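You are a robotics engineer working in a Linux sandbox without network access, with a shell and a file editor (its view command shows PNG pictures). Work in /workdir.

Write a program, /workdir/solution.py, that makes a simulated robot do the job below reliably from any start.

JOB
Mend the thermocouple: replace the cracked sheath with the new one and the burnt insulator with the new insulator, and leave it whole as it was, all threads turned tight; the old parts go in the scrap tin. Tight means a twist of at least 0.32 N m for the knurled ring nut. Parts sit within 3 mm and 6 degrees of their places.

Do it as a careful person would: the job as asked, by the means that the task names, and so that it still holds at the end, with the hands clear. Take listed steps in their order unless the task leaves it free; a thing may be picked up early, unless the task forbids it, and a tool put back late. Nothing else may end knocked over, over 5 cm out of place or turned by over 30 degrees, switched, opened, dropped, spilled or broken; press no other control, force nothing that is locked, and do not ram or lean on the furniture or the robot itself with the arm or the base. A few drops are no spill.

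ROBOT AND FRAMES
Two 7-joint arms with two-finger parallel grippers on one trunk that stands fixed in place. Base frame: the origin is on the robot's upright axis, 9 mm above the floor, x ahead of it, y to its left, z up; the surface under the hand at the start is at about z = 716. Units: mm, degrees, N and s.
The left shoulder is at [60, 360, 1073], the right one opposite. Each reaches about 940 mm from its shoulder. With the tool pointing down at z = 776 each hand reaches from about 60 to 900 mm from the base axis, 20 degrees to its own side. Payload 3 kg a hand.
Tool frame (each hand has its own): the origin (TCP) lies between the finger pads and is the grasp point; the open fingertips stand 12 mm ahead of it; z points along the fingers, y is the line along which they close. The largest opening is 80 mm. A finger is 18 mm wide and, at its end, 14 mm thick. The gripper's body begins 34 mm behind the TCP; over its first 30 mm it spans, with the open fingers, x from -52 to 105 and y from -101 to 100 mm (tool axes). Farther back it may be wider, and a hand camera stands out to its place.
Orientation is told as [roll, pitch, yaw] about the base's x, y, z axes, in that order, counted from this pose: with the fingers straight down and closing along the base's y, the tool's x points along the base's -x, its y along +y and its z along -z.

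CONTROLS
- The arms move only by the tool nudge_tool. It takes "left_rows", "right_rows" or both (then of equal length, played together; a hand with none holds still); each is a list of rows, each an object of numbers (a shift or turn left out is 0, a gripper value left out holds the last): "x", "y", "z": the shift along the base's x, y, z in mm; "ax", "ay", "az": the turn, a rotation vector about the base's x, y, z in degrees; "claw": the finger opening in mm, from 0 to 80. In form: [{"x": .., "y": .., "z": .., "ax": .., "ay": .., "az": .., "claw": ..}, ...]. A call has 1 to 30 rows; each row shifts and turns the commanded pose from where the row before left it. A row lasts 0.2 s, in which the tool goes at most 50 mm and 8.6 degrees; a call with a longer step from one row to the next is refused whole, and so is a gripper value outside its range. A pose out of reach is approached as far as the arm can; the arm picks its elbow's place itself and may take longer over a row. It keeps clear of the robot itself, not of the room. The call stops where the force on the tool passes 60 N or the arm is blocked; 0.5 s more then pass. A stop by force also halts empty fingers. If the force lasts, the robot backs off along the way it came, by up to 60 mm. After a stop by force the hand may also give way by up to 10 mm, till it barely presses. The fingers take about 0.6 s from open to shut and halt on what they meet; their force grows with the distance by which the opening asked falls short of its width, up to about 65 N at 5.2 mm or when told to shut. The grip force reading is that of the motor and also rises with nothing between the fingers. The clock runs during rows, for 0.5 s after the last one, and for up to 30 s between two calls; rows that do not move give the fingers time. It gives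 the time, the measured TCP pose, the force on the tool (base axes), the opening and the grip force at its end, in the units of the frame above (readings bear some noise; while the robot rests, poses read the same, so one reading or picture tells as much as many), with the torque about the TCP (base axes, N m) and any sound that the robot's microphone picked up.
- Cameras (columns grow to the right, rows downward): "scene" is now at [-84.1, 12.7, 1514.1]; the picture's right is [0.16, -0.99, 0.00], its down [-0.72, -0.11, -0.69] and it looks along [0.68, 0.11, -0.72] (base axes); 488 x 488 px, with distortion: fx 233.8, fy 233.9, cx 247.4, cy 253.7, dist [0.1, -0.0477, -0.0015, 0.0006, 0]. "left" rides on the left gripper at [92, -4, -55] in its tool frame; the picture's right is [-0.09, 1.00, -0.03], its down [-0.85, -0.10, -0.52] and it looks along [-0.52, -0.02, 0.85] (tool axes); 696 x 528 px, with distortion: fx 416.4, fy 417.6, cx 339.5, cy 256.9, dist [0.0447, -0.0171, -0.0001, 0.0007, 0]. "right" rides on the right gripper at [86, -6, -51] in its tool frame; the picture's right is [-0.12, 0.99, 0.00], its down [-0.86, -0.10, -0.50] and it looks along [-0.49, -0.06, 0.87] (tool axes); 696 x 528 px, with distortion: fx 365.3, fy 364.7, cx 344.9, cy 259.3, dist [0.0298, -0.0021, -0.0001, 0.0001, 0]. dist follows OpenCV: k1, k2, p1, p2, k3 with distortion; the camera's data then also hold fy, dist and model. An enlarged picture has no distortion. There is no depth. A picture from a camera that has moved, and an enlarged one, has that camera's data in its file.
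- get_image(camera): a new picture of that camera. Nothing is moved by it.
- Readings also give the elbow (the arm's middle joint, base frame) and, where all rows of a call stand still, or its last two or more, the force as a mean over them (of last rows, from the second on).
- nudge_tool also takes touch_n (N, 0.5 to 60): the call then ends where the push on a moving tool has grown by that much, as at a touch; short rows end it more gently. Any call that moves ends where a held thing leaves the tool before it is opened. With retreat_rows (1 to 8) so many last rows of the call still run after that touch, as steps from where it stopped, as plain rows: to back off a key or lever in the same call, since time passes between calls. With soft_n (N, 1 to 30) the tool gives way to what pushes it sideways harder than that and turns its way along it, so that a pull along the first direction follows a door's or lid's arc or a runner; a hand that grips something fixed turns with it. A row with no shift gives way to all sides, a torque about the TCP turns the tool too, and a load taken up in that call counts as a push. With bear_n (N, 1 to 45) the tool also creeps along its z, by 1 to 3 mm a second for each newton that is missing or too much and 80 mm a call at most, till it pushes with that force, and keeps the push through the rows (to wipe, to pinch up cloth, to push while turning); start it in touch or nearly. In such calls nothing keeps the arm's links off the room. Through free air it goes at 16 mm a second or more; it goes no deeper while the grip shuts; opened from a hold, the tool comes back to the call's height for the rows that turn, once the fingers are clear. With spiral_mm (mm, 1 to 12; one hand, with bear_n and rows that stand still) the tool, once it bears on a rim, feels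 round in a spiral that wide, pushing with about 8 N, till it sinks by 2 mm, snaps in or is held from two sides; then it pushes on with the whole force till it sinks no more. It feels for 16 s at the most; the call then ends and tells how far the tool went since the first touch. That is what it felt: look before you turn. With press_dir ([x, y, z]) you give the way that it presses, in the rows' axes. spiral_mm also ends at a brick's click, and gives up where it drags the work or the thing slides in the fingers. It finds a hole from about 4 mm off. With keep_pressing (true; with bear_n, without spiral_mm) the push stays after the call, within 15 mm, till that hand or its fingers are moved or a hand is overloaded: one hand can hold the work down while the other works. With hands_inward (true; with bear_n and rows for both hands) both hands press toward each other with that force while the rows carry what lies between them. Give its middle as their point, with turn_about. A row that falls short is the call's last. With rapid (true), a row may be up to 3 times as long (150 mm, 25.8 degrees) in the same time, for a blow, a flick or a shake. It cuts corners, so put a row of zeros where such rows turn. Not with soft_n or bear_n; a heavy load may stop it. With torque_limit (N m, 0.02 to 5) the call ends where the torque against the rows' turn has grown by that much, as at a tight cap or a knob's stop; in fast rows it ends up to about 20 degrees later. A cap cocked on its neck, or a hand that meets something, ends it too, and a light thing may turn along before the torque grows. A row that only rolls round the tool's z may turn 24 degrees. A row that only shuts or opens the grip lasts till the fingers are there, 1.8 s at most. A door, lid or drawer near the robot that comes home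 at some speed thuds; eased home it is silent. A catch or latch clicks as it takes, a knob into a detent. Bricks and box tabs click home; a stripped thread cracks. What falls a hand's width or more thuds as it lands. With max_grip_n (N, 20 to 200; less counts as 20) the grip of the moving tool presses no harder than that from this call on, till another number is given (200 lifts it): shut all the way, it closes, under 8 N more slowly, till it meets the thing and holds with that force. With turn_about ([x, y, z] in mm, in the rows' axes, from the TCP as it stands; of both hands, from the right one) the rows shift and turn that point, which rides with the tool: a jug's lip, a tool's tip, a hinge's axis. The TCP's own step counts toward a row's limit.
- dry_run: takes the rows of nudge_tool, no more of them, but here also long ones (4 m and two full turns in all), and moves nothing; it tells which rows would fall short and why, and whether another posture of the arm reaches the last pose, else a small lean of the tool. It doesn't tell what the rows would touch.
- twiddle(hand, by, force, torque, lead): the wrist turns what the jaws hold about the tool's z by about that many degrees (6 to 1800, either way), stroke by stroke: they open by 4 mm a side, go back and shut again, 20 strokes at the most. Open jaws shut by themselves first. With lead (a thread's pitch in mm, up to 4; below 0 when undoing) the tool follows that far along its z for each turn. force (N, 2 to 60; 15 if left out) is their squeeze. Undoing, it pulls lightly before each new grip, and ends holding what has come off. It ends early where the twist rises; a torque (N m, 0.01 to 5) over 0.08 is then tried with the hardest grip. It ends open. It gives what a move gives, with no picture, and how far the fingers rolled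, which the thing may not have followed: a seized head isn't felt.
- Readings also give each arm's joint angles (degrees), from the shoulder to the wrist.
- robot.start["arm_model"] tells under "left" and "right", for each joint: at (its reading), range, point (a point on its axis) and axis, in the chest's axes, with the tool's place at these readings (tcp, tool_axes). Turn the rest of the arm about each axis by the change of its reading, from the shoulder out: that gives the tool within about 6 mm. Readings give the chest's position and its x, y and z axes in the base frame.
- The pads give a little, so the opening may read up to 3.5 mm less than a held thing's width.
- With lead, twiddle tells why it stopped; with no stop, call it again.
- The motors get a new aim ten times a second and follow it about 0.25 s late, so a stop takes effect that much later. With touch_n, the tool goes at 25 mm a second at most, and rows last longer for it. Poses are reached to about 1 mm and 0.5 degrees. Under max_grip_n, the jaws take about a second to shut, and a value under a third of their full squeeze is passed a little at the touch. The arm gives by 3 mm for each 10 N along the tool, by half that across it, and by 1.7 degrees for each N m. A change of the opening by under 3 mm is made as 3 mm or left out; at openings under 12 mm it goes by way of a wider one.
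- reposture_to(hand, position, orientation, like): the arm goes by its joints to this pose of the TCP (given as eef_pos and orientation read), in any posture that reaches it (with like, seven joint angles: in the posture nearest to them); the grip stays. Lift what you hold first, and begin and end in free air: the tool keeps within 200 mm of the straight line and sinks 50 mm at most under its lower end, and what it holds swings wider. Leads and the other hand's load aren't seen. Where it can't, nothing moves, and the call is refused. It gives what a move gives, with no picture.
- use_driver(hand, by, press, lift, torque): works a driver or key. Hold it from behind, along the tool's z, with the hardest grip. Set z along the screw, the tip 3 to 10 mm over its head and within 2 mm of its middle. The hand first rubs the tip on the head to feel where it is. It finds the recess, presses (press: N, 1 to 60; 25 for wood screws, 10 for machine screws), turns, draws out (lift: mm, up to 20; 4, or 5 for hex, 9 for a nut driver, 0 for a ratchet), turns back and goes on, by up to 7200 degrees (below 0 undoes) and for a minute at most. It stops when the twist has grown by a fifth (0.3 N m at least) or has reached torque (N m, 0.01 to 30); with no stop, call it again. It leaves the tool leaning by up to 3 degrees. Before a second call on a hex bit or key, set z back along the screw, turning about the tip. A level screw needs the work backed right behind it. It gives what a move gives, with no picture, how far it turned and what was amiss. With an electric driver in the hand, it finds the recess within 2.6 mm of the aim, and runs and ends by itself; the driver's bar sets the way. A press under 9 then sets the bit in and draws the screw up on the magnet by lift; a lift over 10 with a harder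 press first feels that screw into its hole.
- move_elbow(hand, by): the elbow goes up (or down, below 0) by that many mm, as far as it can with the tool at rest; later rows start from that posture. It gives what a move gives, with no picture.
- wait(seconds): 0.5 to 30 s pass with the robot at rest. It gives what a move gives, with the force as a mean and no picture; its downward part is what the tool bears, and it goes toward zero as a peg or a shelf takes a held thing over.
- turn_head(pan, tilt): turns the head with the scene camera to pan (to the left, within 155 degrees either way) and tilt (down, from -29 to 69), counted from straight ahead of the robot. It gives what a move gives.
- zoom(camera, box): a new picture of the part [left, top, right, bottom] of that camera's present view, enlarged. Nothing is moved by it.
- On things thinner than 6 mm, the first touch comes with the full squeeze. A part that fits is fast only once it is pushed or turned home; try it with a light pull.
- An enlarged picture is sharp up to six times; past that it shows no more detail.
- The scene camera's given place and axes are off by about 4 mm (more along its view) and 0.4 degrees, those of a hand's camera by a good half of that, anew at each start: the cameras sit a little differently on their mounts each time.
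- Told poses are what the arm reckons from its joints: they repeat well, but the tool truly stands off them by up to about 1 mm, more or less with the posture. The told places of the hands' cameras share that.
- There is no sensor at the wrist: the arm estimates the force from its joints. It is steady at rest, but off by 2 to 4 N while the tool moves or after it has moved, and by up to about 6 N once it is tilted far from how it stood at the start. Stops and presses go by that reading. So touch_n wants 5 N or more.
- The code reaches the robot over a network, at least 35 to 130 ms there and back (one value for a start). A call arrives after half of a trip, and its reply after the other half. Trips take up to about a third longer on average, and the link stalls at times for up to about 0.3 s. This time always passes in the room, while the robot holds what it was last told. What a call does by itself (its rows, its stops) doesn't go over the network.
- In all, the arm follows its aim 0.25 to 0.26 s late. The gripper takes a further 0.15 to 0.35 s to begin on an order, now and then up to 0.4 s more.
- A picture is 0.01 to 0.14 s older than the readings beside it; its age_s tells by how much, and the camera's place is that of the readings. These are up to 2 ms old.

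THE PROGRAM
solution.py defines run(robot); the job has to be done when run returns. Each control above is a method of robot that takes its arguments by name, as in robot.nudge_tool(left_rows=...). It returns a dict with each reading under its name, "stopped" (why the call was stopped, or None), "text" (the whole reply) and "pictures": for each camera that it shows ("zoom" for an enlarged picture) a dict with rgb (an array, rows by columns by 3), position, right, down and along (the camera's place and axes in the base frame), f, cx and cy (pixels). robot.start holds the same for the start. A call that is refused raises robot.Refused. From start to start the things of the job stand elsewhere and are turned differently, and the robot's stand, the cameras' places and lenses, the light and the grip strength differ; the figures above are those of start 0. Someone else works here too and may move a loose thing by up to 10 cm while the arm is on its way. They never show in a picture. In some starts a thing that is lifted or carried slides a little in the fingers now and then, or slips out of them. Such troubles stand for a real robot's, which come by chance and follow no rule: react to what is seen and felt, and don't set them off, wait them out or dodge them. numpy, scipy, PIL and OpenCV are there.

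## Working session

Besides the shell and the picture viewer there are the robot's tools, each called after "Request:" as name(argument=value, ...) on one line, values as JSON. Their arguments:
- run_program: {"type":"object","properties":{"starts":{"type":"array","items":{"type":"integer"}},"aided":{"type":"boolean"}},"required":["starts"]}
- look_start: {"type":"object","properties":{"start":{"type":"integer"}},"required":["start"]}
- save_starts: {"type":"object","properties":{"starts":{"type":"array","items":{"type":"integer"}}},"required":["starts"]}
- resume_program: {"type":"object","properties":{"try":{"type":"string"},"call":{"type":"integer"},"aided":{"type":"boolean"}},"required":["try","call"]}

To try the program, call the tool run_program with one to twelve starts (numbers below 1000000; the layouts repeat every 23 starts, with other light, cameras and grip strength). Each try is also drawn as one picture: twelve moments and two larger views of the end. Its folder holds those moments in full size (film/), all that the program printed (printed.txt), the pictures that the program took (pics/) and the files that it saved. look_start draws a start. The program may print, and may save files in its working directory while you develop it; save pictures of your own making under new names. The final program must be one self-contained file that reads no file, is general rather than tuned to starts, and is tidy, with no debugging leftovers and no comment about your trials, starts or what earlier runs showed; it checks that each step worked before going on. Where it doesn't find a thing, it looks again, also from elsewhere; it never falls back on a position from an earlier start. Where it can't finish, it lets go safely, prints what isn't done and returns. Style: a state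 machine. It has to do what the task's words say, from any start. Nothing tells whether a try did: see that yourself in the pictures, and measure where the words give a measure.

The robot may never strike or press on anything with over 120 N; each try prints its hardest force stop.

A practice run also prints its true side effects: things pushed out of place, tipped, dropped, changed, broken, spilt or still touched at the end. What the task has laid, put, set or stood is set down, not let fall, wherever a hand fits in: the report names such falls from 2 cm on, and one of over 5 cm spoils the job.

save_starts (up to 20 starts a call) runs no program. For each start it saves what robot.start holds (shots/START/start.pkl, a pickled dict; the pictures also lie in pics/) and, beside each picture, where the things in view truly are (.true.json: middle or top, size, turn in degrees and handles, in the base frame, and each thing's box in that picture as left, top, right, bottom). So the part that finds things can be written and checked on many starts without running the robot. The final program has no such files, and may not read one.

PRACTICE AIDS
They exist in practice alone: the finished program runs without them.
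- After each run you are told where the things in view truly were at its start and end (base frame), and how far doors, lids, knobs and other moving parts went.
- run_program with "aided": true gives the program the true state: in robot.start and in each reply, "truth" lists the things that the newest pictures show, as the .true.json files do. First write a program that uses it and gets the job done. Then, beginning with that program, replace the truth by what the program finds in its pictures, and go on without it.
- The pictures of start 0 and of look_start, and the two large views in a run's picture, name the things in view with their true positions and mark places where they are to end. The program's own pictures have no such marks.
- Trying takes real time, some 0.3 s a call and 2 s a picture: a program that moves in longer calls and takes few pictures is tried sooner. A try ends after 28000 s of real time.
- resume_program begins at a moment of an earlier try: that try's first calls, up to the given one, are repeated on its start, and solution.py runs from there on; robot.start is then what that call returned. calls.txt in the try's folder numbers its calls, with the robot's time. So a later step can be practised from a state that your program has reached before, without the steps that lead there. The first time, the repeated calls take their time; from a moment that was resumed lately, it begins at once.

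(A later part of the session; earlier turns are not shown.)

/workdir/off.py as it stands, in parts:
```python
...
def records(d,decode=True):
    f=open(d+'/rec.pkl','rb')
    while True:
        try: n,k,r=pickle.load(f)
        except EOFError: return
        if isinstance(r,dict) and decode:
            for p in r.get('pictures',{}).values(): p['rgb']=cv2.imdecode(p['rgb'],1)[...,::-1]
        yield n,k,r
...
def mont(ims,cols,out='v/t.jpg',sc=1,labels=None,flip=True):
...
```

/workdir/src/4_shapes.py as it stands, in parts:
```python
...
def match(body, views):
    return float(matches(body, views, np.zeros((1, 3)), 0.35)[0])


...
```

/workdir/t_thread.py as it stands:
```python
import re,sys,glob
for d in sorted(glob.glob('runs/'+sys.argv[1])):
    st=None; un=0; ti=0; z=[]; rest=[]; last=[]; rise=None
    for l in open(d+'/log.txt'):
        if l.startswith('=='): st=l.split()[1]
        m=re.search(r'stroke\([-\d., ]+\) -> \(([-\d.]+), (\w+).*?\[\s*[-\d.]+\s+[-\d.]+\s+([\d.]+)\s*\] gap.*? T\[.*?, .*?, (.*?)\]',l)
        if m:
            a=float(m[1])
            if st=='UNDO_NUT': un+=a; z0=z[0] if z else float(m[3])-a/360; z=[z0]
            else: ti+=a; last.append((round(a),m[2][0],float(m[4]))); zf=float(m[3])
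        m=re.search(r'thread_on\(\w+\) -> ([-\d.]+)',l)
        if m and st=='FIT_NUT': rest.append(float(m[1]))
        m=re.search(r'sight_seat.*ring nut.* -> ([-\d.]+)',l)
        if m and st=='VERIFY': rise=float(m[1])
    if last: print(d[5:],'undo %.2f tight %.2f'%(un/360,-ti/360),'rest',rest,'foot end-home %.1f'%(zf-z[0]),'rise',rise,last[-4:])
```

```bash
cd /workdir; cat > sb <<'EOF'
#!/bin/bash
# sb run-prefix : setbacks with call numbers
for d in runs/$1*; do echo "--- $d"; awk '{if(match($0,/#[0-9]+/)) n=substr($0,RSTART,RLENGTH); if($0~/Setback|END|Traceback|REFUSED|Error/) print n,$0}' $d/log.txt | sed 's/Setback while //' | cut -c1-170; done
EOF
chmod +x sb; ./sb 019; python t_thread.py '019*'
```

```text
--- runs/019_start11
#354 putting the ring nut back: the ring nut did not come up
#359 taking stock after a setback: the ring nut does not sit in the jaws as it was taken
#363 taking stock after a setback: the ring nut does not sit in the jaws as it was taken
#367 taking stock after a setback: the ring nut does not sit in the jaws as it was taken
#371 taking stock after a setback: the ring nut does not sit in the jaws as it was taken
#375 taking stock after a setback: the ring nut does not sit in the jaws as it was taken
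#379 taking stock after a setback: the ring nut does not sit in the jaws as it was taken
#383 taking stock after a setback: the ring nut does not sit in the jaws as it was taken
#387 END GIVE_UP {'FIT_NUT': 8} cpu 42
--- runs/019_start13
#667 checking the work: the burnt insulator is not where it was
#784 checking the work: the burnt insulator is not where it was
#868 taking stock after a setback: the burnt insulator is not to be seen
#948 taking stock after a setback: the burnt insulator is not to be seen
#1018 taking stock after a setback: the burnt insulator is not to be seen
#1088 taking stock after a setback: the burnt insulator is not to be seen
#1180 taking stock after a setback: the burnt insulator is not to be seen
#1271 taking stock after a setback: the burnt insulator is not to be seen
#1271 END GIVE_UP {'VERIFY': 8} cpu 191
--- runs/019_start14
#310 threading on the new insulator and those above it: the sound insulator has moved
#639 END DONE {'RESTACK': 1} cpu 60
--- runs/019_start15
#244 putting the burnt insulator into the tin: no hand has a way to move the burnt insulator
#263 putting the burnt insulator into the tin: no hand has a way to move the burnt insulator
#279 putting the burnt insulator into the tin: no hand has a way to move the burnt insulator
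#296 putting the burnt insulator into the tin: no hand has a way to move the burnt insulator
#337 putting the burnt insulator into the tin: the burnt insulator cannot be laid into the tin in this grip
#365 putting the burnt insulator into the tin: no hand has a way to move the burnt insulator
#670 END DONE {'SCRAP_INSULATOR': 6} cpu 156
--- runs/019_start16
#193 putting the burnt insulator into the tin: the burnt insulator cannot be laid into the tin in this grip
#465 END DONE {'SCRAP_INSULATOR': 1} cpu 59
--- runs/019_start17
#592 checking the work: the burnt insulator is not where it was
#661 taking stock after a setback: the burnt insulator is not to be seen
#763 checking the work: the burnt insulator is not where it was
#796 taking stock after a setback: the burnt insulator is not to be seen
#871 taking stock after a setback: the burnt insulator is not to be seen
#953 taking stock after a setback: the burnt insulator is not to be seen
#1002 taking stock after a setback: the burnt insulator is not to be seen
#1070 taking stock after a setback: the burnt insulator is not to be seen
#1070 END GIVE_UP {'VERIFY': 8} cpu 159
--- runs/019_start18
#618 END DONE {} cpu 65
--- runs/019_start19
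#284 threading on the new insulator and those above it: no hand has a way to move the new insulator
#301 threading on the new insulator and those above it: no hand has a way to move the new insulator
#318 threading on the new insulator and those above it: no hand has a way to move the new insulator
#334 threading on the new insulator and those above it: no hand has a way to move the new insulator
#350 threading on the new insulator and those above it: no hand has a way to move the new insulator
#367 threading on the new insulator and those above it: no hand has a way to move the new insulator
#383 threading on the new insulator and those above it: no hand has a way to move the new insulator
#399 threading on the new insulator and those above it: no hand has a way to move the new insulator
#399 END GIVE_UP {'RESTACK': 8} cpu 63
--- runs/019_start20
#753 END DONE {} cpu 62
--- runs/019_start21
#506 checking the work: the cracked sheath is not where it was
#551 END DONE {'VERIFY': 1} cpu 70
019_start13 undo 6.75 tight 6.87 rest [5.89] foot end-home -1.5 rise -0.05 [(-55, 'N', -0.35), (-55, 'N', -0.43), (-46, 's', 0.0), (-4, 's', -0.07)]
019_start14 undo 6.33 tight 6.60 rest [5.53] foot end-home -1.1 rise -0.55 [(-11, 's', -0.62), (-14, 's', 0.94), (-12, 's', 0.02), (-4, 's', 0.61)]
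019_start15 undo 5.00 tight 5.30 rest [5.58] foot end-home 0.5 rise -0.7 [(-53, 's', 0.51), (-11, 's', 0.76), (-17, 's', -0.59), (-3, 's', -0.12)]
019_start16 undo 5.12 tight 5.57 rest [3.47] foot end-home -1.7 rise -1.07 [(-80, 'N', 0.21), (-80, 'N', 0.57), (-1, 's', -0.11), (0, 's', -0.2)]
019_start17 undo 7.18 tight 7.39 rest [5.41] foot end-home -2.3 rise -0.08 [(-55, 's', -0.68), (-28, 'N', 0.67), (0, 's', -0.47), (0, 's', -0.59)]
019_start18 undo 5.74 tight 5.72 rest [6.17] foot end-home 1.0 rise -0.69 [(-70, 'N', 0.5), (-70, 'N', 0.21), (-27, 's', 0.61), (0, 's', -0.13)]
019_start20 undo 6.09 tight 6.23 rest [2.85] foot end-home -3.1 rise 0.09 [(-40, 'N', -0.28), (-22, 's', -0.22), (-20, 's', -1.32), (-1, 's', 0.06)]
019_start21 undo 5.20 tight 5.26 rest [3.43] foot end-home -2.1 rise -0.09 [(-55, 'N', 0.17), (-55, 'N', 0.57), (-17, 's', 0.27), (-1, 's', 0.6)]
```

```bash
cd /workdir && ./lg 019_start11 340 360 240; ./py show.py 019_start11 345 359 "knurled ring nut" | cut -c1-200; ./lg 019_start11 200 235 200 | grep -E "sight_load|set_down"
```

```text
 #341 thread_on(left) -> -1.90 gap 23.6 F[-1 -0.5 2.6] T[0.2, -0.13, 0.16] err[-0.1 -0.1 0.5] q[23 51 -0 73 0 56 38] m[0.27, 0.40, 0.40, 0.66]
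 #346 sight_seat(left, <new sheath MOUNTED>, h-165/l0.0) -> 1.37 m[0.59, 10.54]
== FIT_NUT #346 t=660 cpu=37
 #346 stroke(B([750.1 69.7 765.7])) -> Leg(2.8 left (50, 6, (0.0, 0.0, 0.0)) S(0.0 [750 70 779] h-110/l50.0 q[15 68 -5 58 57 74 55]) -> S(0.0 [750 70 779] h-50/l50.0 q[19 52 5 89 108 19 49]) True)
 #346 next_leg((B([750.1 69.7 765.7])), (Grip(lean=50, depth=6, offset=(0.0, 0.0, 0.0), cost=0.0, skew=0.0)), (left)) -> Leg(2.6 left (50, 6, (0.0, 0.0, 0.0)) S(0.3 [647 -122 733] h0/l50.0 q[42 60 0 82 -96 31 -53]) -> S(2.3 [750 70 779] h-9
 #349 sight_loose(left, <ring nut LOOSE>, h0/l50.0) B([646.8 -120.6 718.3]) m[0.68, 0.68, 10.94]
 #349 next_leg((B([750.1 69.7 765.7])), (Grip(lean=50, depth=6, offset=(0.0, 0.0, 0.0), cost=0.0, skew=0.0)), (left)) -> Leg(2.1 left (50, 6, (0.0, 0.0, 0.0)) S(0.1 [647 -121 732] h0/l50.0 q[42 60 0 82 -96 31 -53]) -> S(2.0 [750 70 779] h0/
 #354 take(<ring nut HELD>) gap 43.1 F[-0.5 -0.9 -1.7] T[0.22, -0.1, 0.17] err[-0.1 -0.2 0.1] q[46 60 -5 82 -92 28 -53] wrist 84
Setback while putting the ring nut back: the ring nut did not come up
== RECOVER #355 t=679 cpu=38
 #359 sight_load(left) -> RAISED in tool: top [4.6 -0.2 -3.7] axis lean 49.9 y -0.1 m[0.06, 0.08]
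 #359 set_down(left) -> RAISED goal B([644 -122 720]) dz 25.0 m[0.06, 0.08]
Setback while taking stock after a setback: the ring nut does not sit in the jaws as it was taken
== RECOVER #359 t=683 cpu=39
345 nudge_tool l 1 rows sum [0 0 0 0 0 0] claw [60.0] {}
     t660 [721.2, 71.7, 913.6] [-0.3, -15.0, 0.2] F[-0.2, 0.4, 0.0] T[0.27, 0.25, -0.07] gap 59.5 
346 zoom {'camera': 'left', 'box': [132, 67, 590, 414]}
        knurled ring nut [647.0, -121.0, 729.0] [44.0, 44.0, 20.0]
347 nudge_tool l 30 rows sum [-162.6 -188.9  -19.6   89.3  -10.6 -148.8] claw [] {}
     t668 [558.5, -116.9, 893.9] [5.2, 48.6, -171.0] F[-0.6, 0.9, -0.5] T[0.09, 0.04, -0.14] gap 59.5 
348 nudge_tool l 5 rows sum [ -7.8  -7.  -69.4   3.7  -1.   -5.1] claw [] {}
     t670 [551.1, -124.1, 824.3] [-0.2, 49.9, 180.0] F[-0.9, 1.1, -0.2] T[0.05, 0.14, -0.07] gap 59.5 
349 zoom {'camera': 'left', 'box': [254, 157, 467, 319]}
        knurled ring nut [647.0, -121.0, 729.0] [44.0, 44.0, 20.0]
350 nudge_tool l 10 rows sum [ 93.    3.6 -59.9   0.    0.    0. ] claw [] {}
     t673 [643.9, -120.1, 764.9] [-0.2, 49.9, 180.0] F[-0.2, 0.4, 0.0] T[0.29, 0.06, -0.06] gap 59.5 
351 nudge_tool l 1 rows sum [0 0 0 0 0 0] claw [56.6467541885731] {}
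     t674 [643.9, -120.3, 764.9] [-0.2, 49.9, -180.0] F[0.0, 0.3, 0.0] T[0.29, 0.07, -0.07] gap 56.7 
352 zoom {'camera': 'left', 'box': [268, 346, 505, 526]}
        knurled ring nut [647.0, -121.0, 729.0] [44.0, 44.0, 20.0]
353 nudge_tool l 7 rows sum [  0.   0. -31.   0.   0.   0.] claw [] {'touch_n': 8}
     t676 [644.0, -120.8, 734.1] [-0.2, 49.9, -180.0] F[-0.6, -1.2, -1.8] T[0.2, -0.1, 0.18] gap 56.7 
354 nudge_tool l 1 rows sum [0 0 0 0 0 0] claw [0.0] {}
     t678 [644.0, -120.8, 734.2] [-0.2, 49.9, -180.0] F[-0.5, -0.9, -1.7] T[0.22, -0.1, 0.17] gap 43.1 
355 nudge_tool l 2 rows sum [ 0.  0. 10.  0.  0.  0.] claw [] {'touch_n': 45}
     t679 [644.1, -120.5, 744.4] [-0.2, 49.9, 180.0] F[-0.8, 1.2, 0.4] T[0.13, 0.24, -0.19] gap 45.6 stopped in row 2 (left hand): the force on the tool passed its limit a
356 nudge_tool l 1 rows sum [0 0 0 0 0 0] claw [] {}
     t680 [644.3, -120.9, 744.9] [-0.3, 50.0, 180.0] F[-0.3, 1.3, 0.1] T[0.06, 0.19, -0.15] gap 44.6 
357 nudge_tool l 2 rows sum [ 0.  0. 10.  0.  0.  0.] claw [] {'touch_n': 45}
     t681 [644.2, -120.5, 754.6] [-0.3, 50.0, 179.9] F[0.7, 1.0, -0.7] T[0.09, 0.12, -0.02] gap 44.6 
358 nudge_tool l 6 rows sum [-3.  -1.1 25.9 -0.2  0.  -0.2] claw [] {}
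     t683 [640.5, -121.7, 780.9] [-0.1, 50.1, 180.0] F[-0.6, 0.4, 0.1] T[0.29, 0.06, -0.12] gap 44.6 
359 zoom {'camera': 'left', 'box': [210, 257, 567, 528]}
        knurled ring nut [684.0, -122.0, 729.0] [44.0, 44.0, 20.0]
```

View /workdir/v/t.jpg

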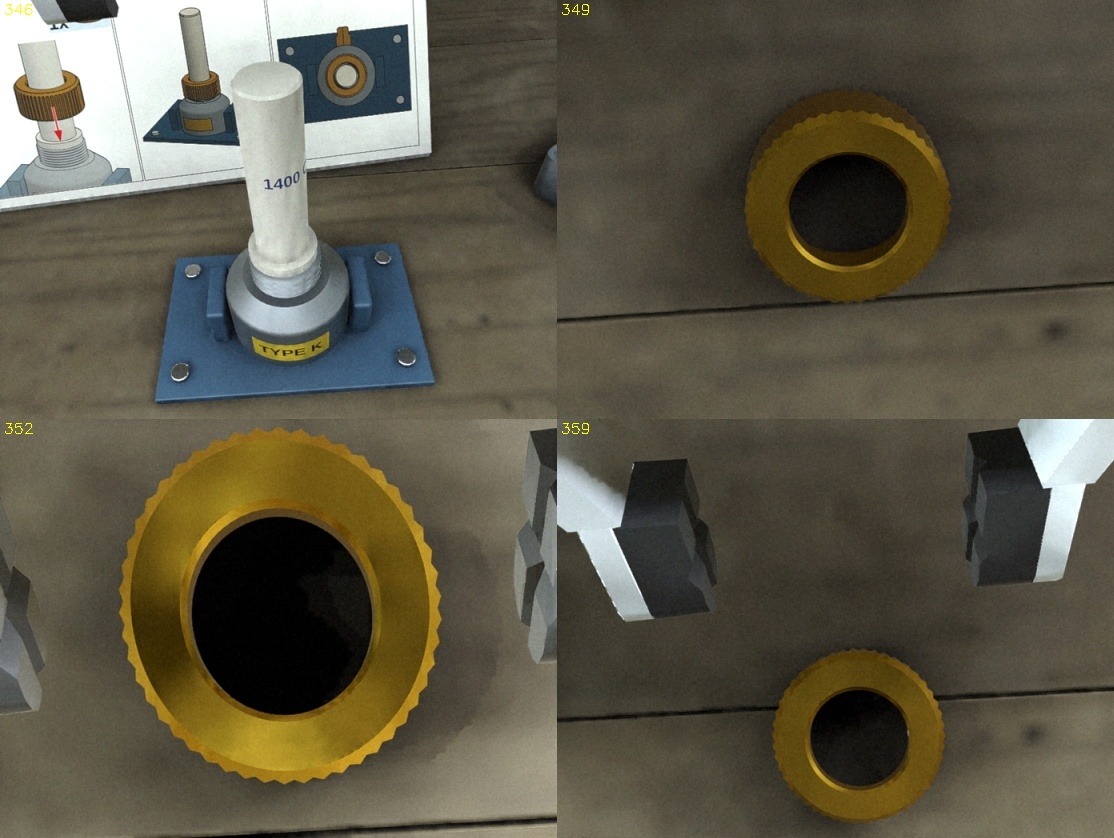

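```bash
cd /workdir && ./lg 019_start13 655 800 200 | grep sight_loose; ./lg 019_start17 585 770 200 | grep sight_loose; ./lg 019_start21 495 552 200 | grep sight_loose; cat > t2.py <<'EOF'
from off import *
ims=[];lab=[]
for run,calls in (('019_start13',range(660,668)),('019_start17',range(585,593)),('019_start21',range(498,507))):
    c=-1
    for n,k,r in records('runs/'+run,False):
        if not isinstance(r,dict): continue
        c+=1
        if c in calls and n=='zoom': ims.append(np.clip(1.3*cv2.imdecode(r['pictures']['zoom']['rgb'],1)[...,::-1],0,255).astype(np.uint8)); lab.append(run+' %d'%c)
mont(ims,3,sc=0.65,labels=lab)
EOF
./py t2.py
```

```text
 #662 sight_loose(right, <cracked sheath SCRAPPED>, h-180/l30.0) B([854.1 -57.2 749 ] tilt 92.5@-119) m[0.56, 0.56, 10.82]
 #667 sight_loose(right, <burnt insulator LOST>, h-180/l30.0) -> RAISED B([811.5 -87.6 733 ]) m[0.27, 0.22, 0.56, 9.94]
 #693 sight_loose(right, <burnt insulator LOST>, h-180/l-15.0) -> RAISED B([800.1 -37.7 738 ] tilt 90.0@115) m[0.12, 0.16, 0.15, 0.16]
 #699 sight_loose(right, <burnt insulator LOST>, h-180/l-15.0) -> RAISED B([769.7 -126.1 737.3] tilt 90.0@144) m[0.21, 0.19, 0.35, 0.35]
 #723 sight_loose(right, <burnt insulator LOST>, h-180/l-15.0) -> RAISED B([862.4 -195.1 743.7] tilt 90.0@93) m[0.42, 0.20, 0.27, 0.42]
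 #728 sight_loose(right, <burnt insulator LOST>, h-180/l-15.0) -> RAISED B([916.8 -65.2 737.9] tilt 90.0@76) m[0.18, 0.21, 0.21, 0.21]
 #750 sight_loose(right, <burnt insulator LOST>, h-180/l-15.0) -> RAISED B([884 -29.1 736.1] tilt 90.0@74) m[0.20, 0.34, 0.22, 0.34]
 #753 sight_loose(right, <burnt insulator LOOSE>, h-180/l-15.0) B([861.6 -20.9 737.8] tilt 90.0@68) m[0.46, 0.20, 0.46, 10.52]
 #779 sight_loose(right, <cracked sheath SCRAPPED>, h-180/l30.0) B([854.2 -57.5 749 ] tilt 92.5@-119) m[0.57, 0.57, 10.82]
 #784 sight_loose(right, <burnt insulator LOST>, h-180/l30.0) -> RAISED B([861.6 -20.9 737.8] tilt 90.0@68) m[0.40, 0.36, 0.20, 0.40]
 #587 sight_loose(right, <cracked sheath SCRAPPED>, h-180/l30.0) B([758.8 -140.5 742.9] tilt 92.5@90) m[0.60, 0.60, 10.82]
 #592 sight_loose(right, <burnt insulator LOST>, h-180/l30.0) -> RAISED B([733.7 -81.9 725.2]) m[0.26, 0.22, 0.52, 10.07]
 #616 sight_loose(right, <burnt insulator LOST>, h-180/l-15.0) -> RAISED B([814.4 -36.9 734.8] tilt 90.0@91) m[0.36, 0.24, 0.29, 0.36]
 #622 sight_loose(right, <burnt insulator LOST>, h-180/l-15.0) -> RAISED B([702.7 -54.1 732 ] tilt 90.0@160) m[0.17, 0.17, 0.19, 0.19]
 #661 sight_loose(right, <burnt insulator LOST>, h-180/l-15.0) -> RAISED B([797.6 -10 731.6] tilt 90.0@88) m[0.44, 0.32, 0.31, 0.44]
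 #687 sight_loose(right, <burnt insulator LOST>, h-180/l-15.0) -> RAISED B([703.7 -57.6 731.4] tilt 90.0@165) m[0.32, 0.30, 0.15, 0.32]
 #710 sight_loose(right, <burnt insulator LOST>, h-180/l-15.0) -> RAISED B([818.6 -35.6 735.6] tilt 90.0@100) m[0.23, 0.16, 0.18, 0.23]
 #732 sight_loose(right, <burnt insulator LOOSE>, h-180/l-15.0) B([800.8 -13.1 731.6] tilt 90.0@92) m[0.32, 0.48, 0.48, 10.56]
 #758 sight_loose(right, <cracked sheath SCRAPPED>, h-180/l30.0) B([758.9 -140.4 743.1] tilt 92.5@90) m[0.60, 0.60, 10.82]
 #763 sight_loose(right, <burnt insulator LOST>, h-180/l30.0) -> RAISED B([800.8 -13.1 731.6] tilt 90.0@92) m[0.29, 0.26, 0.12, 0.29]
 #506 sight_loose(right, <cracked sheath LOST>, h-180/l30.0) -> RAISED B([788.8 -296.4 753.8] tilt 92.5@105) m[0.14, 0.10, 0.12, 0.14]
 #528 sight_loose(right, <cracked sheath SCRAPPED>, h-180/l-15.0) B([759 -304.5 754.2] tilt 92.5@100) m[0.65, 0.65, 10.76]
 #549 sight_loose(right, <cracked sheath SCRAPPED>, h-180/l30.0) B([759.6 -304.4 754.3] tilt 92.5@100) m[0.56, 0.56, 10.83]
 #551 sight_loose(right, <burnt insulator SCRAPPED>, h-180/l30.0) B([763.7 -191.2 738.9]) m[0.61, 0.61, 10.81]
```

View /workdir/v/t.jpg

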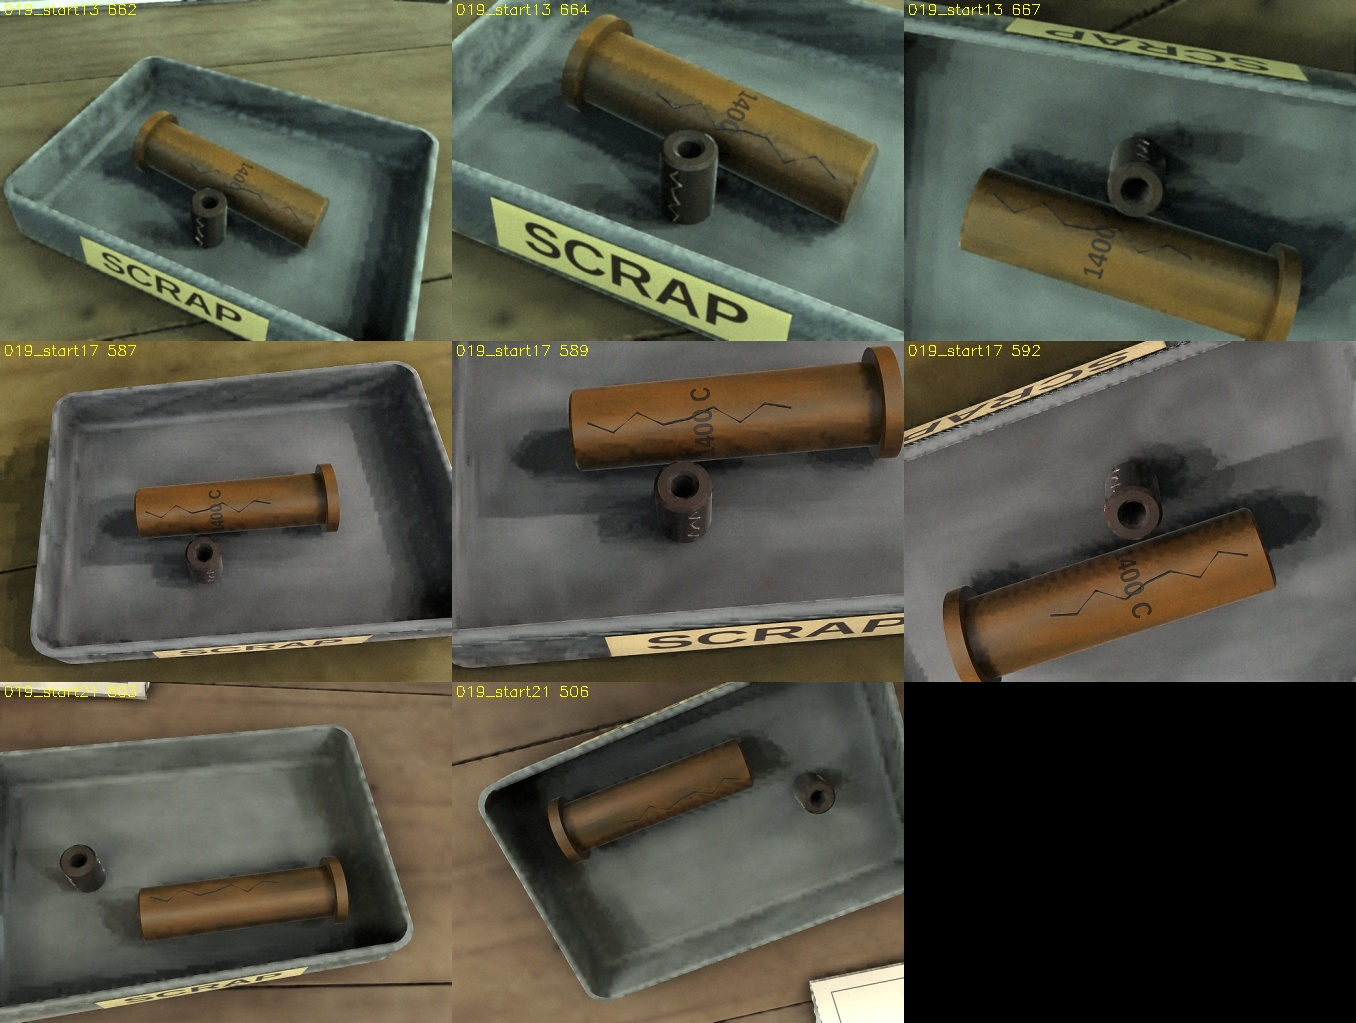

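```bash
cd /workdir && wc -l src/*.py && cat src/9_job.py
```

```text
    76 src/1_geometry.py
   228 src/2_arm.py
   152 src/3_camera.py
   302 src/4_shapes.py
   320 src/5_survey.py
   166 src/6_bench.py
   247 src/7_planner.py
   369 src/8_worker.py
   277 src/9_job.py
  2137 total


# ----------------------------------------------------------------------------- the job

class State(Enum):
    SURVEY = "finding the thermocouple, the tin and the things round them"
    FIND_PARTS = "finding the new parts"
    CLEAR_WAY = "making room for the hand round the nut"
    UNDO_NUT = "taking the ring nut off"
    SCRAP_SHEATH = "putting the cracked sheath into the tin"
    READ_STACK = "finding the burnt insulator"
    UNSTACK = "taking off the insulators above the burnt one"
    SCRAP_INSULATOR = "putting the burnt insulator into the tin"
    RESTACK = "threading on the new insulator and those above it"
    FIT_SHEATH = "putting on the new sheath"
    FIT_NUT = "putting the ring nut back"
    TIGHTEN = "turning the ring nut tight"
    VERIFY = "checking the work"
    RECOVER = "taking stock after a setback"
    DONE = "done"
    GIVE_UP = "giving up"


class Job:
    """The state machine. Each state has the method of its name, which returns the next state."""
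    SETBACKS_PER_STATE = 7

    def __init__(self, robot):
        self.robot, self.worker = robot, Worker(robot)
        self.state = self.interrupted = State.SURVEY
        self.setbacks = collections.Counter()
        self.nut = Part("ring nut", NUT, brass, Where.MOUNTED, seat=NUT_HOME)
        self.old_sheath = Part("cracked sheath", SHEATH, brown, Where.MOUNTED)
        self.new_sheath = Part("new sheath", SHEATH, white, Where.LOST)
        self.new_insulator = Part("new insulator", INSULATOR, white, Where.LOST)
        self.stack = [Part("sound insulator", INSULATOR, white, Where.MOUNTED,
                           seat=SEAT + k * INSULATOR.height) for k in range(3)]
        self.burnt, self.above_burnt = None, []
        self.wide_views, self.thread = [], None
        self.undone = 0.0  # how far the nut is turned back from where it was

    @property
    def bench(self):
        return self.worker.bench

    @property
    def is_threaded(self):
        """Whether a hand is at the nut while the nut is on its thread."""
        return self.thread is not None and self.thread.is_gripped

    def run(self):
        while self.state not in (State.DONE, State.GIVE_UP):
            try:
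                self.state = getattr(self, self.state.name.lower())()
            except (Setback, self.robot.Refused) as trouble:
                print(f"Setback while {self.state.value}: {trouble}")
                if self.state is not State.RECOVER:
                    self.interrupted = self.state
                self.setbacks[self.interrupted] += 1
                hopeless = self.setbacks[self.interrupted] > self.SETBACKS_PER_STATE
                self.state = State.GIVE_UP if hopeless else State.RECOVER
        self.finish()

    def survey(self):
        worker, tries = self.worker, self.setbacks[State.SURVEY]
        views = worker.sweep(ahead=570 + 60 * ((tries + 1) % 3 - 1))
        head = Survey(views, BENCH_HEIGHT).thermocouple()
        if not head:
            raise Setback("the thermocouple is not to be seen")
        survey = Survey(views, head.foot[2])
        worker.bench = Bench(head, survey.bench_top(head.foot), survey.leaflet())
        self.bench.parts = [*self.stack, self.old_sheath, self.nut, self.new_sheath, self.new_insulator]
        head = calibrate(head, self.views_round(head, views))
        survey = Survey(views, head.foot[2])
        bench = self.bench
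        bench.head, bench.plate = replace(head, shapes=bench.head.shapes), survey.plate(head)
        self.find_furniture(views)
        for part in (*self.stack, self.old_sheath, self.nut):
            part.body = bench.seated(part)
        self.wide_views = views
        return State.FIND_PARTS

    def views_round(self, head, wide_views):
        """Close views of the thermocouple by both hands; the nearer also adds wide views."""
        far, near = sorted(self.worker.hands,
                           key=lambda hand: -np.linalg.norm(hand.chain.shoulder - head.foot))
        views = []
        for hand, count in ((far, 2), (near, 4)):
            tools = []
            with contextlib.suppress(Setback):
                for _ in range(count):
                    views.append(self.worker.look(hand, head.middle, 180, 260,
                                                  like=FROM_THE_FRONT, unlike=tools))
                    tools.append(hand.aim[1])
                    if hand is near and len(tools) > 1:
                        wide_views.append(hand.camera.look())
        return views

    def find_parts(self):
        self.find_lost(self.wide_views)
        self.wide_views.clear()
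        return State.CLEAR_WAY

    def find_lost(self, views):
        """Finds every part whose place is unknown, with other views if these don't show it."""
        for part in self.bench.parts:
            if part.where is Where.LOST:
                self.worker.find(part, views)
            for ahead, lean in ((650, -10), (600, 25)):
                if part.where is Where.LOST:
                    self.worker.find(part, self.worker.sweep(ahead, lean))
            if part.where is Where.LOST:
                raise Setback(f"the {part.name} is not to be seen")

    def clear_way(self):
        for part in self.bench.parts if self.setbacks[self.state] < 2 else ():
            if part.where is Where.LOOSE and part is not self.nut \
                    and np.linalg.norm((part.body.middle - self.bench.head.foot)[:2]) < 170:
                nut = self.bench.seated(self.nut)
                if self.worker.planner().stroke(nut).cost > self.worker.planner(part).stroke(nut).cost + 3:
                    self.worker.move_aside(part)
        return State.UNDO_NUT

    def arc(self):
        nut = self.nut.body if self.nut.where is Where.MOUNTED else self.bench.seated(self.nut)
        arc = self.worker.planner().stroke(nut)
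        if not np.isfinite(arc.cost):
            raise Setback("no hand has room to turn the nut")
        return arc

    def undo_nut(self):
        if self.nut.where is Where.MOUNTED:
            arc = self.arc()
            self.worker.take(self.nut, arc)
            thread = self.thread = Thread(arc, self.nut)
            while True:
                turned, stopped = thread.stroke(thread.last)
                self.undone += turned
                if stopped or self.undone > 360 * (12 + 2 * self.setbacks[self.state]):
                    thread.let_go()
                    raise Setback("the nut does not come undone")
                if self.undone > 360 * 4 and thread.comes_off():
                    break
                thread.regrip(thread.first)
            self.worker.lift(arc.hand)
            self.worker.put_aside(arc.hand)
        return State.FIT_NUT if self.new_sheath.where is Where.MOUNTED else State.SCRAP_SHEATH

    def scrap_sheath(self):
        if self.old_sheath.where is not Where.SCRAPPED:
            self.worker.scrap(self.old_sheath)
        return State.READ_STACK

    def read_stack(self):
        """The burnt insulator is the dark one of the three."""
        hand = self.worker.nearest_hand(self.bench.head.foot)
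        heading = bearing(hand.chain.shoulder - self.bench.head.foot) + 30 * self.setbacks[self.state]
        head, view = self.worker.sight_thermocouple(hand, attitude(heading, -15))
        facing = INSULATOR.radius * level(bearing(view.place() - head.foot) + np.arange(-40, 41, 10))
        tones = np.array([np.median([pick(view.tone, view.project(head.world(facing + (part.seat + z) * UP)))
                                     for z in range(6, 17, 2)]) for part in self.stack])
        if np.sort(tones)[1] - tones.min() < 0.3:
            raise Setback("no insulator is clearly the burnt one")
        self.burnt, *self.above_burnt = self.stack[tones.argmin():]
        self.burnt.name, self.burnt.cue = "burnt insulator", black
        self.new_insulator.seat = self.burnt.seat
        return State.UNSTACK

    def unstack(self):
        for part in reversed(self.above_burnt):
            if part.where is Where.MOUNTED:
                self.worker.move_aside(part)
        return State.SCRAP_INSULATOR

    def scrap_insulator(self):
        if self.burnt.where is not Where.SCRAPPED:
            self.worker.scrap(self.burnt)
        return State.RESTACK

    def restack(self):
        for part in (self.new_insulator, *self.above_burnt):
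            if part.where is not Where.MOUNTED:
                self.worker.mount(part)
        return State.FIT_SHEATH

    def fit_sheath(self):
        if self.new_sheath.where is not Where.MOUNTED:
            self.worker.mount(self.new_sheath)
        return State.FIT_NUT

    def fit_nut(self):
        arc = self.arc()
        if self.nut.where is Where.MOUNTED:
            self.worker.take(self.nut, replace(arc, take=arc.put))
        else:
            self.worker.fetch(self.nut, [arc.put.body], [NUT_GRIP], [arc.hand])
            self.worker.put_on(arc.hand, arc.put, 12)
            arc.hand.holds(self.nut, arc.hand.load_at(arc.hand.pose()))
        self.thread = Thread(arc, self.nut)
        return State.TIGHTEN

    def tighten(self):
        """Turns the nut down. It is tight once a slow stroke meets the full twist at once."""
        thread, is_seated = self.thread, False
        while self.undone > -360 * 3:
            end, swing = (thread.last - 30, 2.0) if is_seated else (thread.first, 8.0)
            turned, stopped = thread.stroke(end, swing, torque_limit=Thread.SEATING_TWIST)
            self.undone += turned
            if is_seated and stopped and turned > -6:
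                thread.let_go()
                return State.VERIFY
            is_seated = bool(stopped)
            thread.regrip(thread.last)
        raise Setback("the nut does not get tight")

    def verify(self):
        """The nut must be all the way down, and the old parts must be seen in the tin."""
        worker = self.worker
        worker.check_seat(self.nut, self.thread.hand)
        if self.nut.where is not Where.MOUNTED:
            raise Setback("the nut is not to be seen on the thermocouple")
        if self.nut.body.foot[2] > self.bench.seated(self.nut).foot[2] + 2.5:
            self.state = State.UNDO_NUT
            raise Setback("the nut has bound before it was home")
        self.find_furniture(worker.sweep())
        for part in (self.old_sheath, self.burnt):
            worker.sight_loose(worker.nearest_hand(part.body.foot), part, attitude(180, 30))
            if part.where is not Where.SCRAPPED:
                worker.scrap(part)
                return State.VERIFY
        return State.DONE

    def find_furniture(self, views):
        """Finds the tin and the peg board; once found, they may still be moved."""
        bench, survey = self.bench, Survey(views, self.bench.floor)
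        tin = survey.tin(bench.top, bench.tin)
        if not tin:
            raise Setback("the tin is not to be seen")
        bench.tin, bench.board = tin, survey.board(bench.scale, bench.top, bench.board)

    def recover(self):
        """Frees the hands and looks where things are; then the interrupted step begins anew."""
        if self.interrupted is State.SURVEY:
            return State.SURVEY
        if self.is_threaded:
            self.thread.let_go()
        self.worker.empty_hands()
        taken = [(part.shape, part.seat) for part in self.bench.parts if part.where is Where.MOUNTED]
        for part in self.bench.parts:
            if part.where is Where.LOST and (part.shape, part.seat) not in taken:
                self.worker.check_seat(part)
        views = self.worker.sweep()
        self.find_furniture(views)
        self.find_lost(views)
        return State.FIT_NUT if self.interrupted is State.TIGHTEN else self.interrupted

    def finish(self):
        with contextlib.suppress(Setback, self.robot.Refused):
            if self.is_threaded:
                self.thread.let_go()
            self.worker.empty_hands()
        for hand in self.worker.hands:
            with contextlib.suppress(Setback, self.robot.Refused):
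                if hand.load:
                    hand.feel(at_height(hand.aim[0], self.bench.floor), 6, step=3)
                    self.worker.release(hand)
                self.worker.park(hand)
        steps = list(State)
        if self.state is State.GIVE_UP:
            left = steps[steps.index(self.interrupted):steps.index(State.RECOVER)]
            print("Not done: " + "; ".join(step.value for step in left) + ".")
        else:
            print("The thermocouple is mended, and the old parts are in the scrap tin.")


def run(robot):
    Job(robot).run()
```

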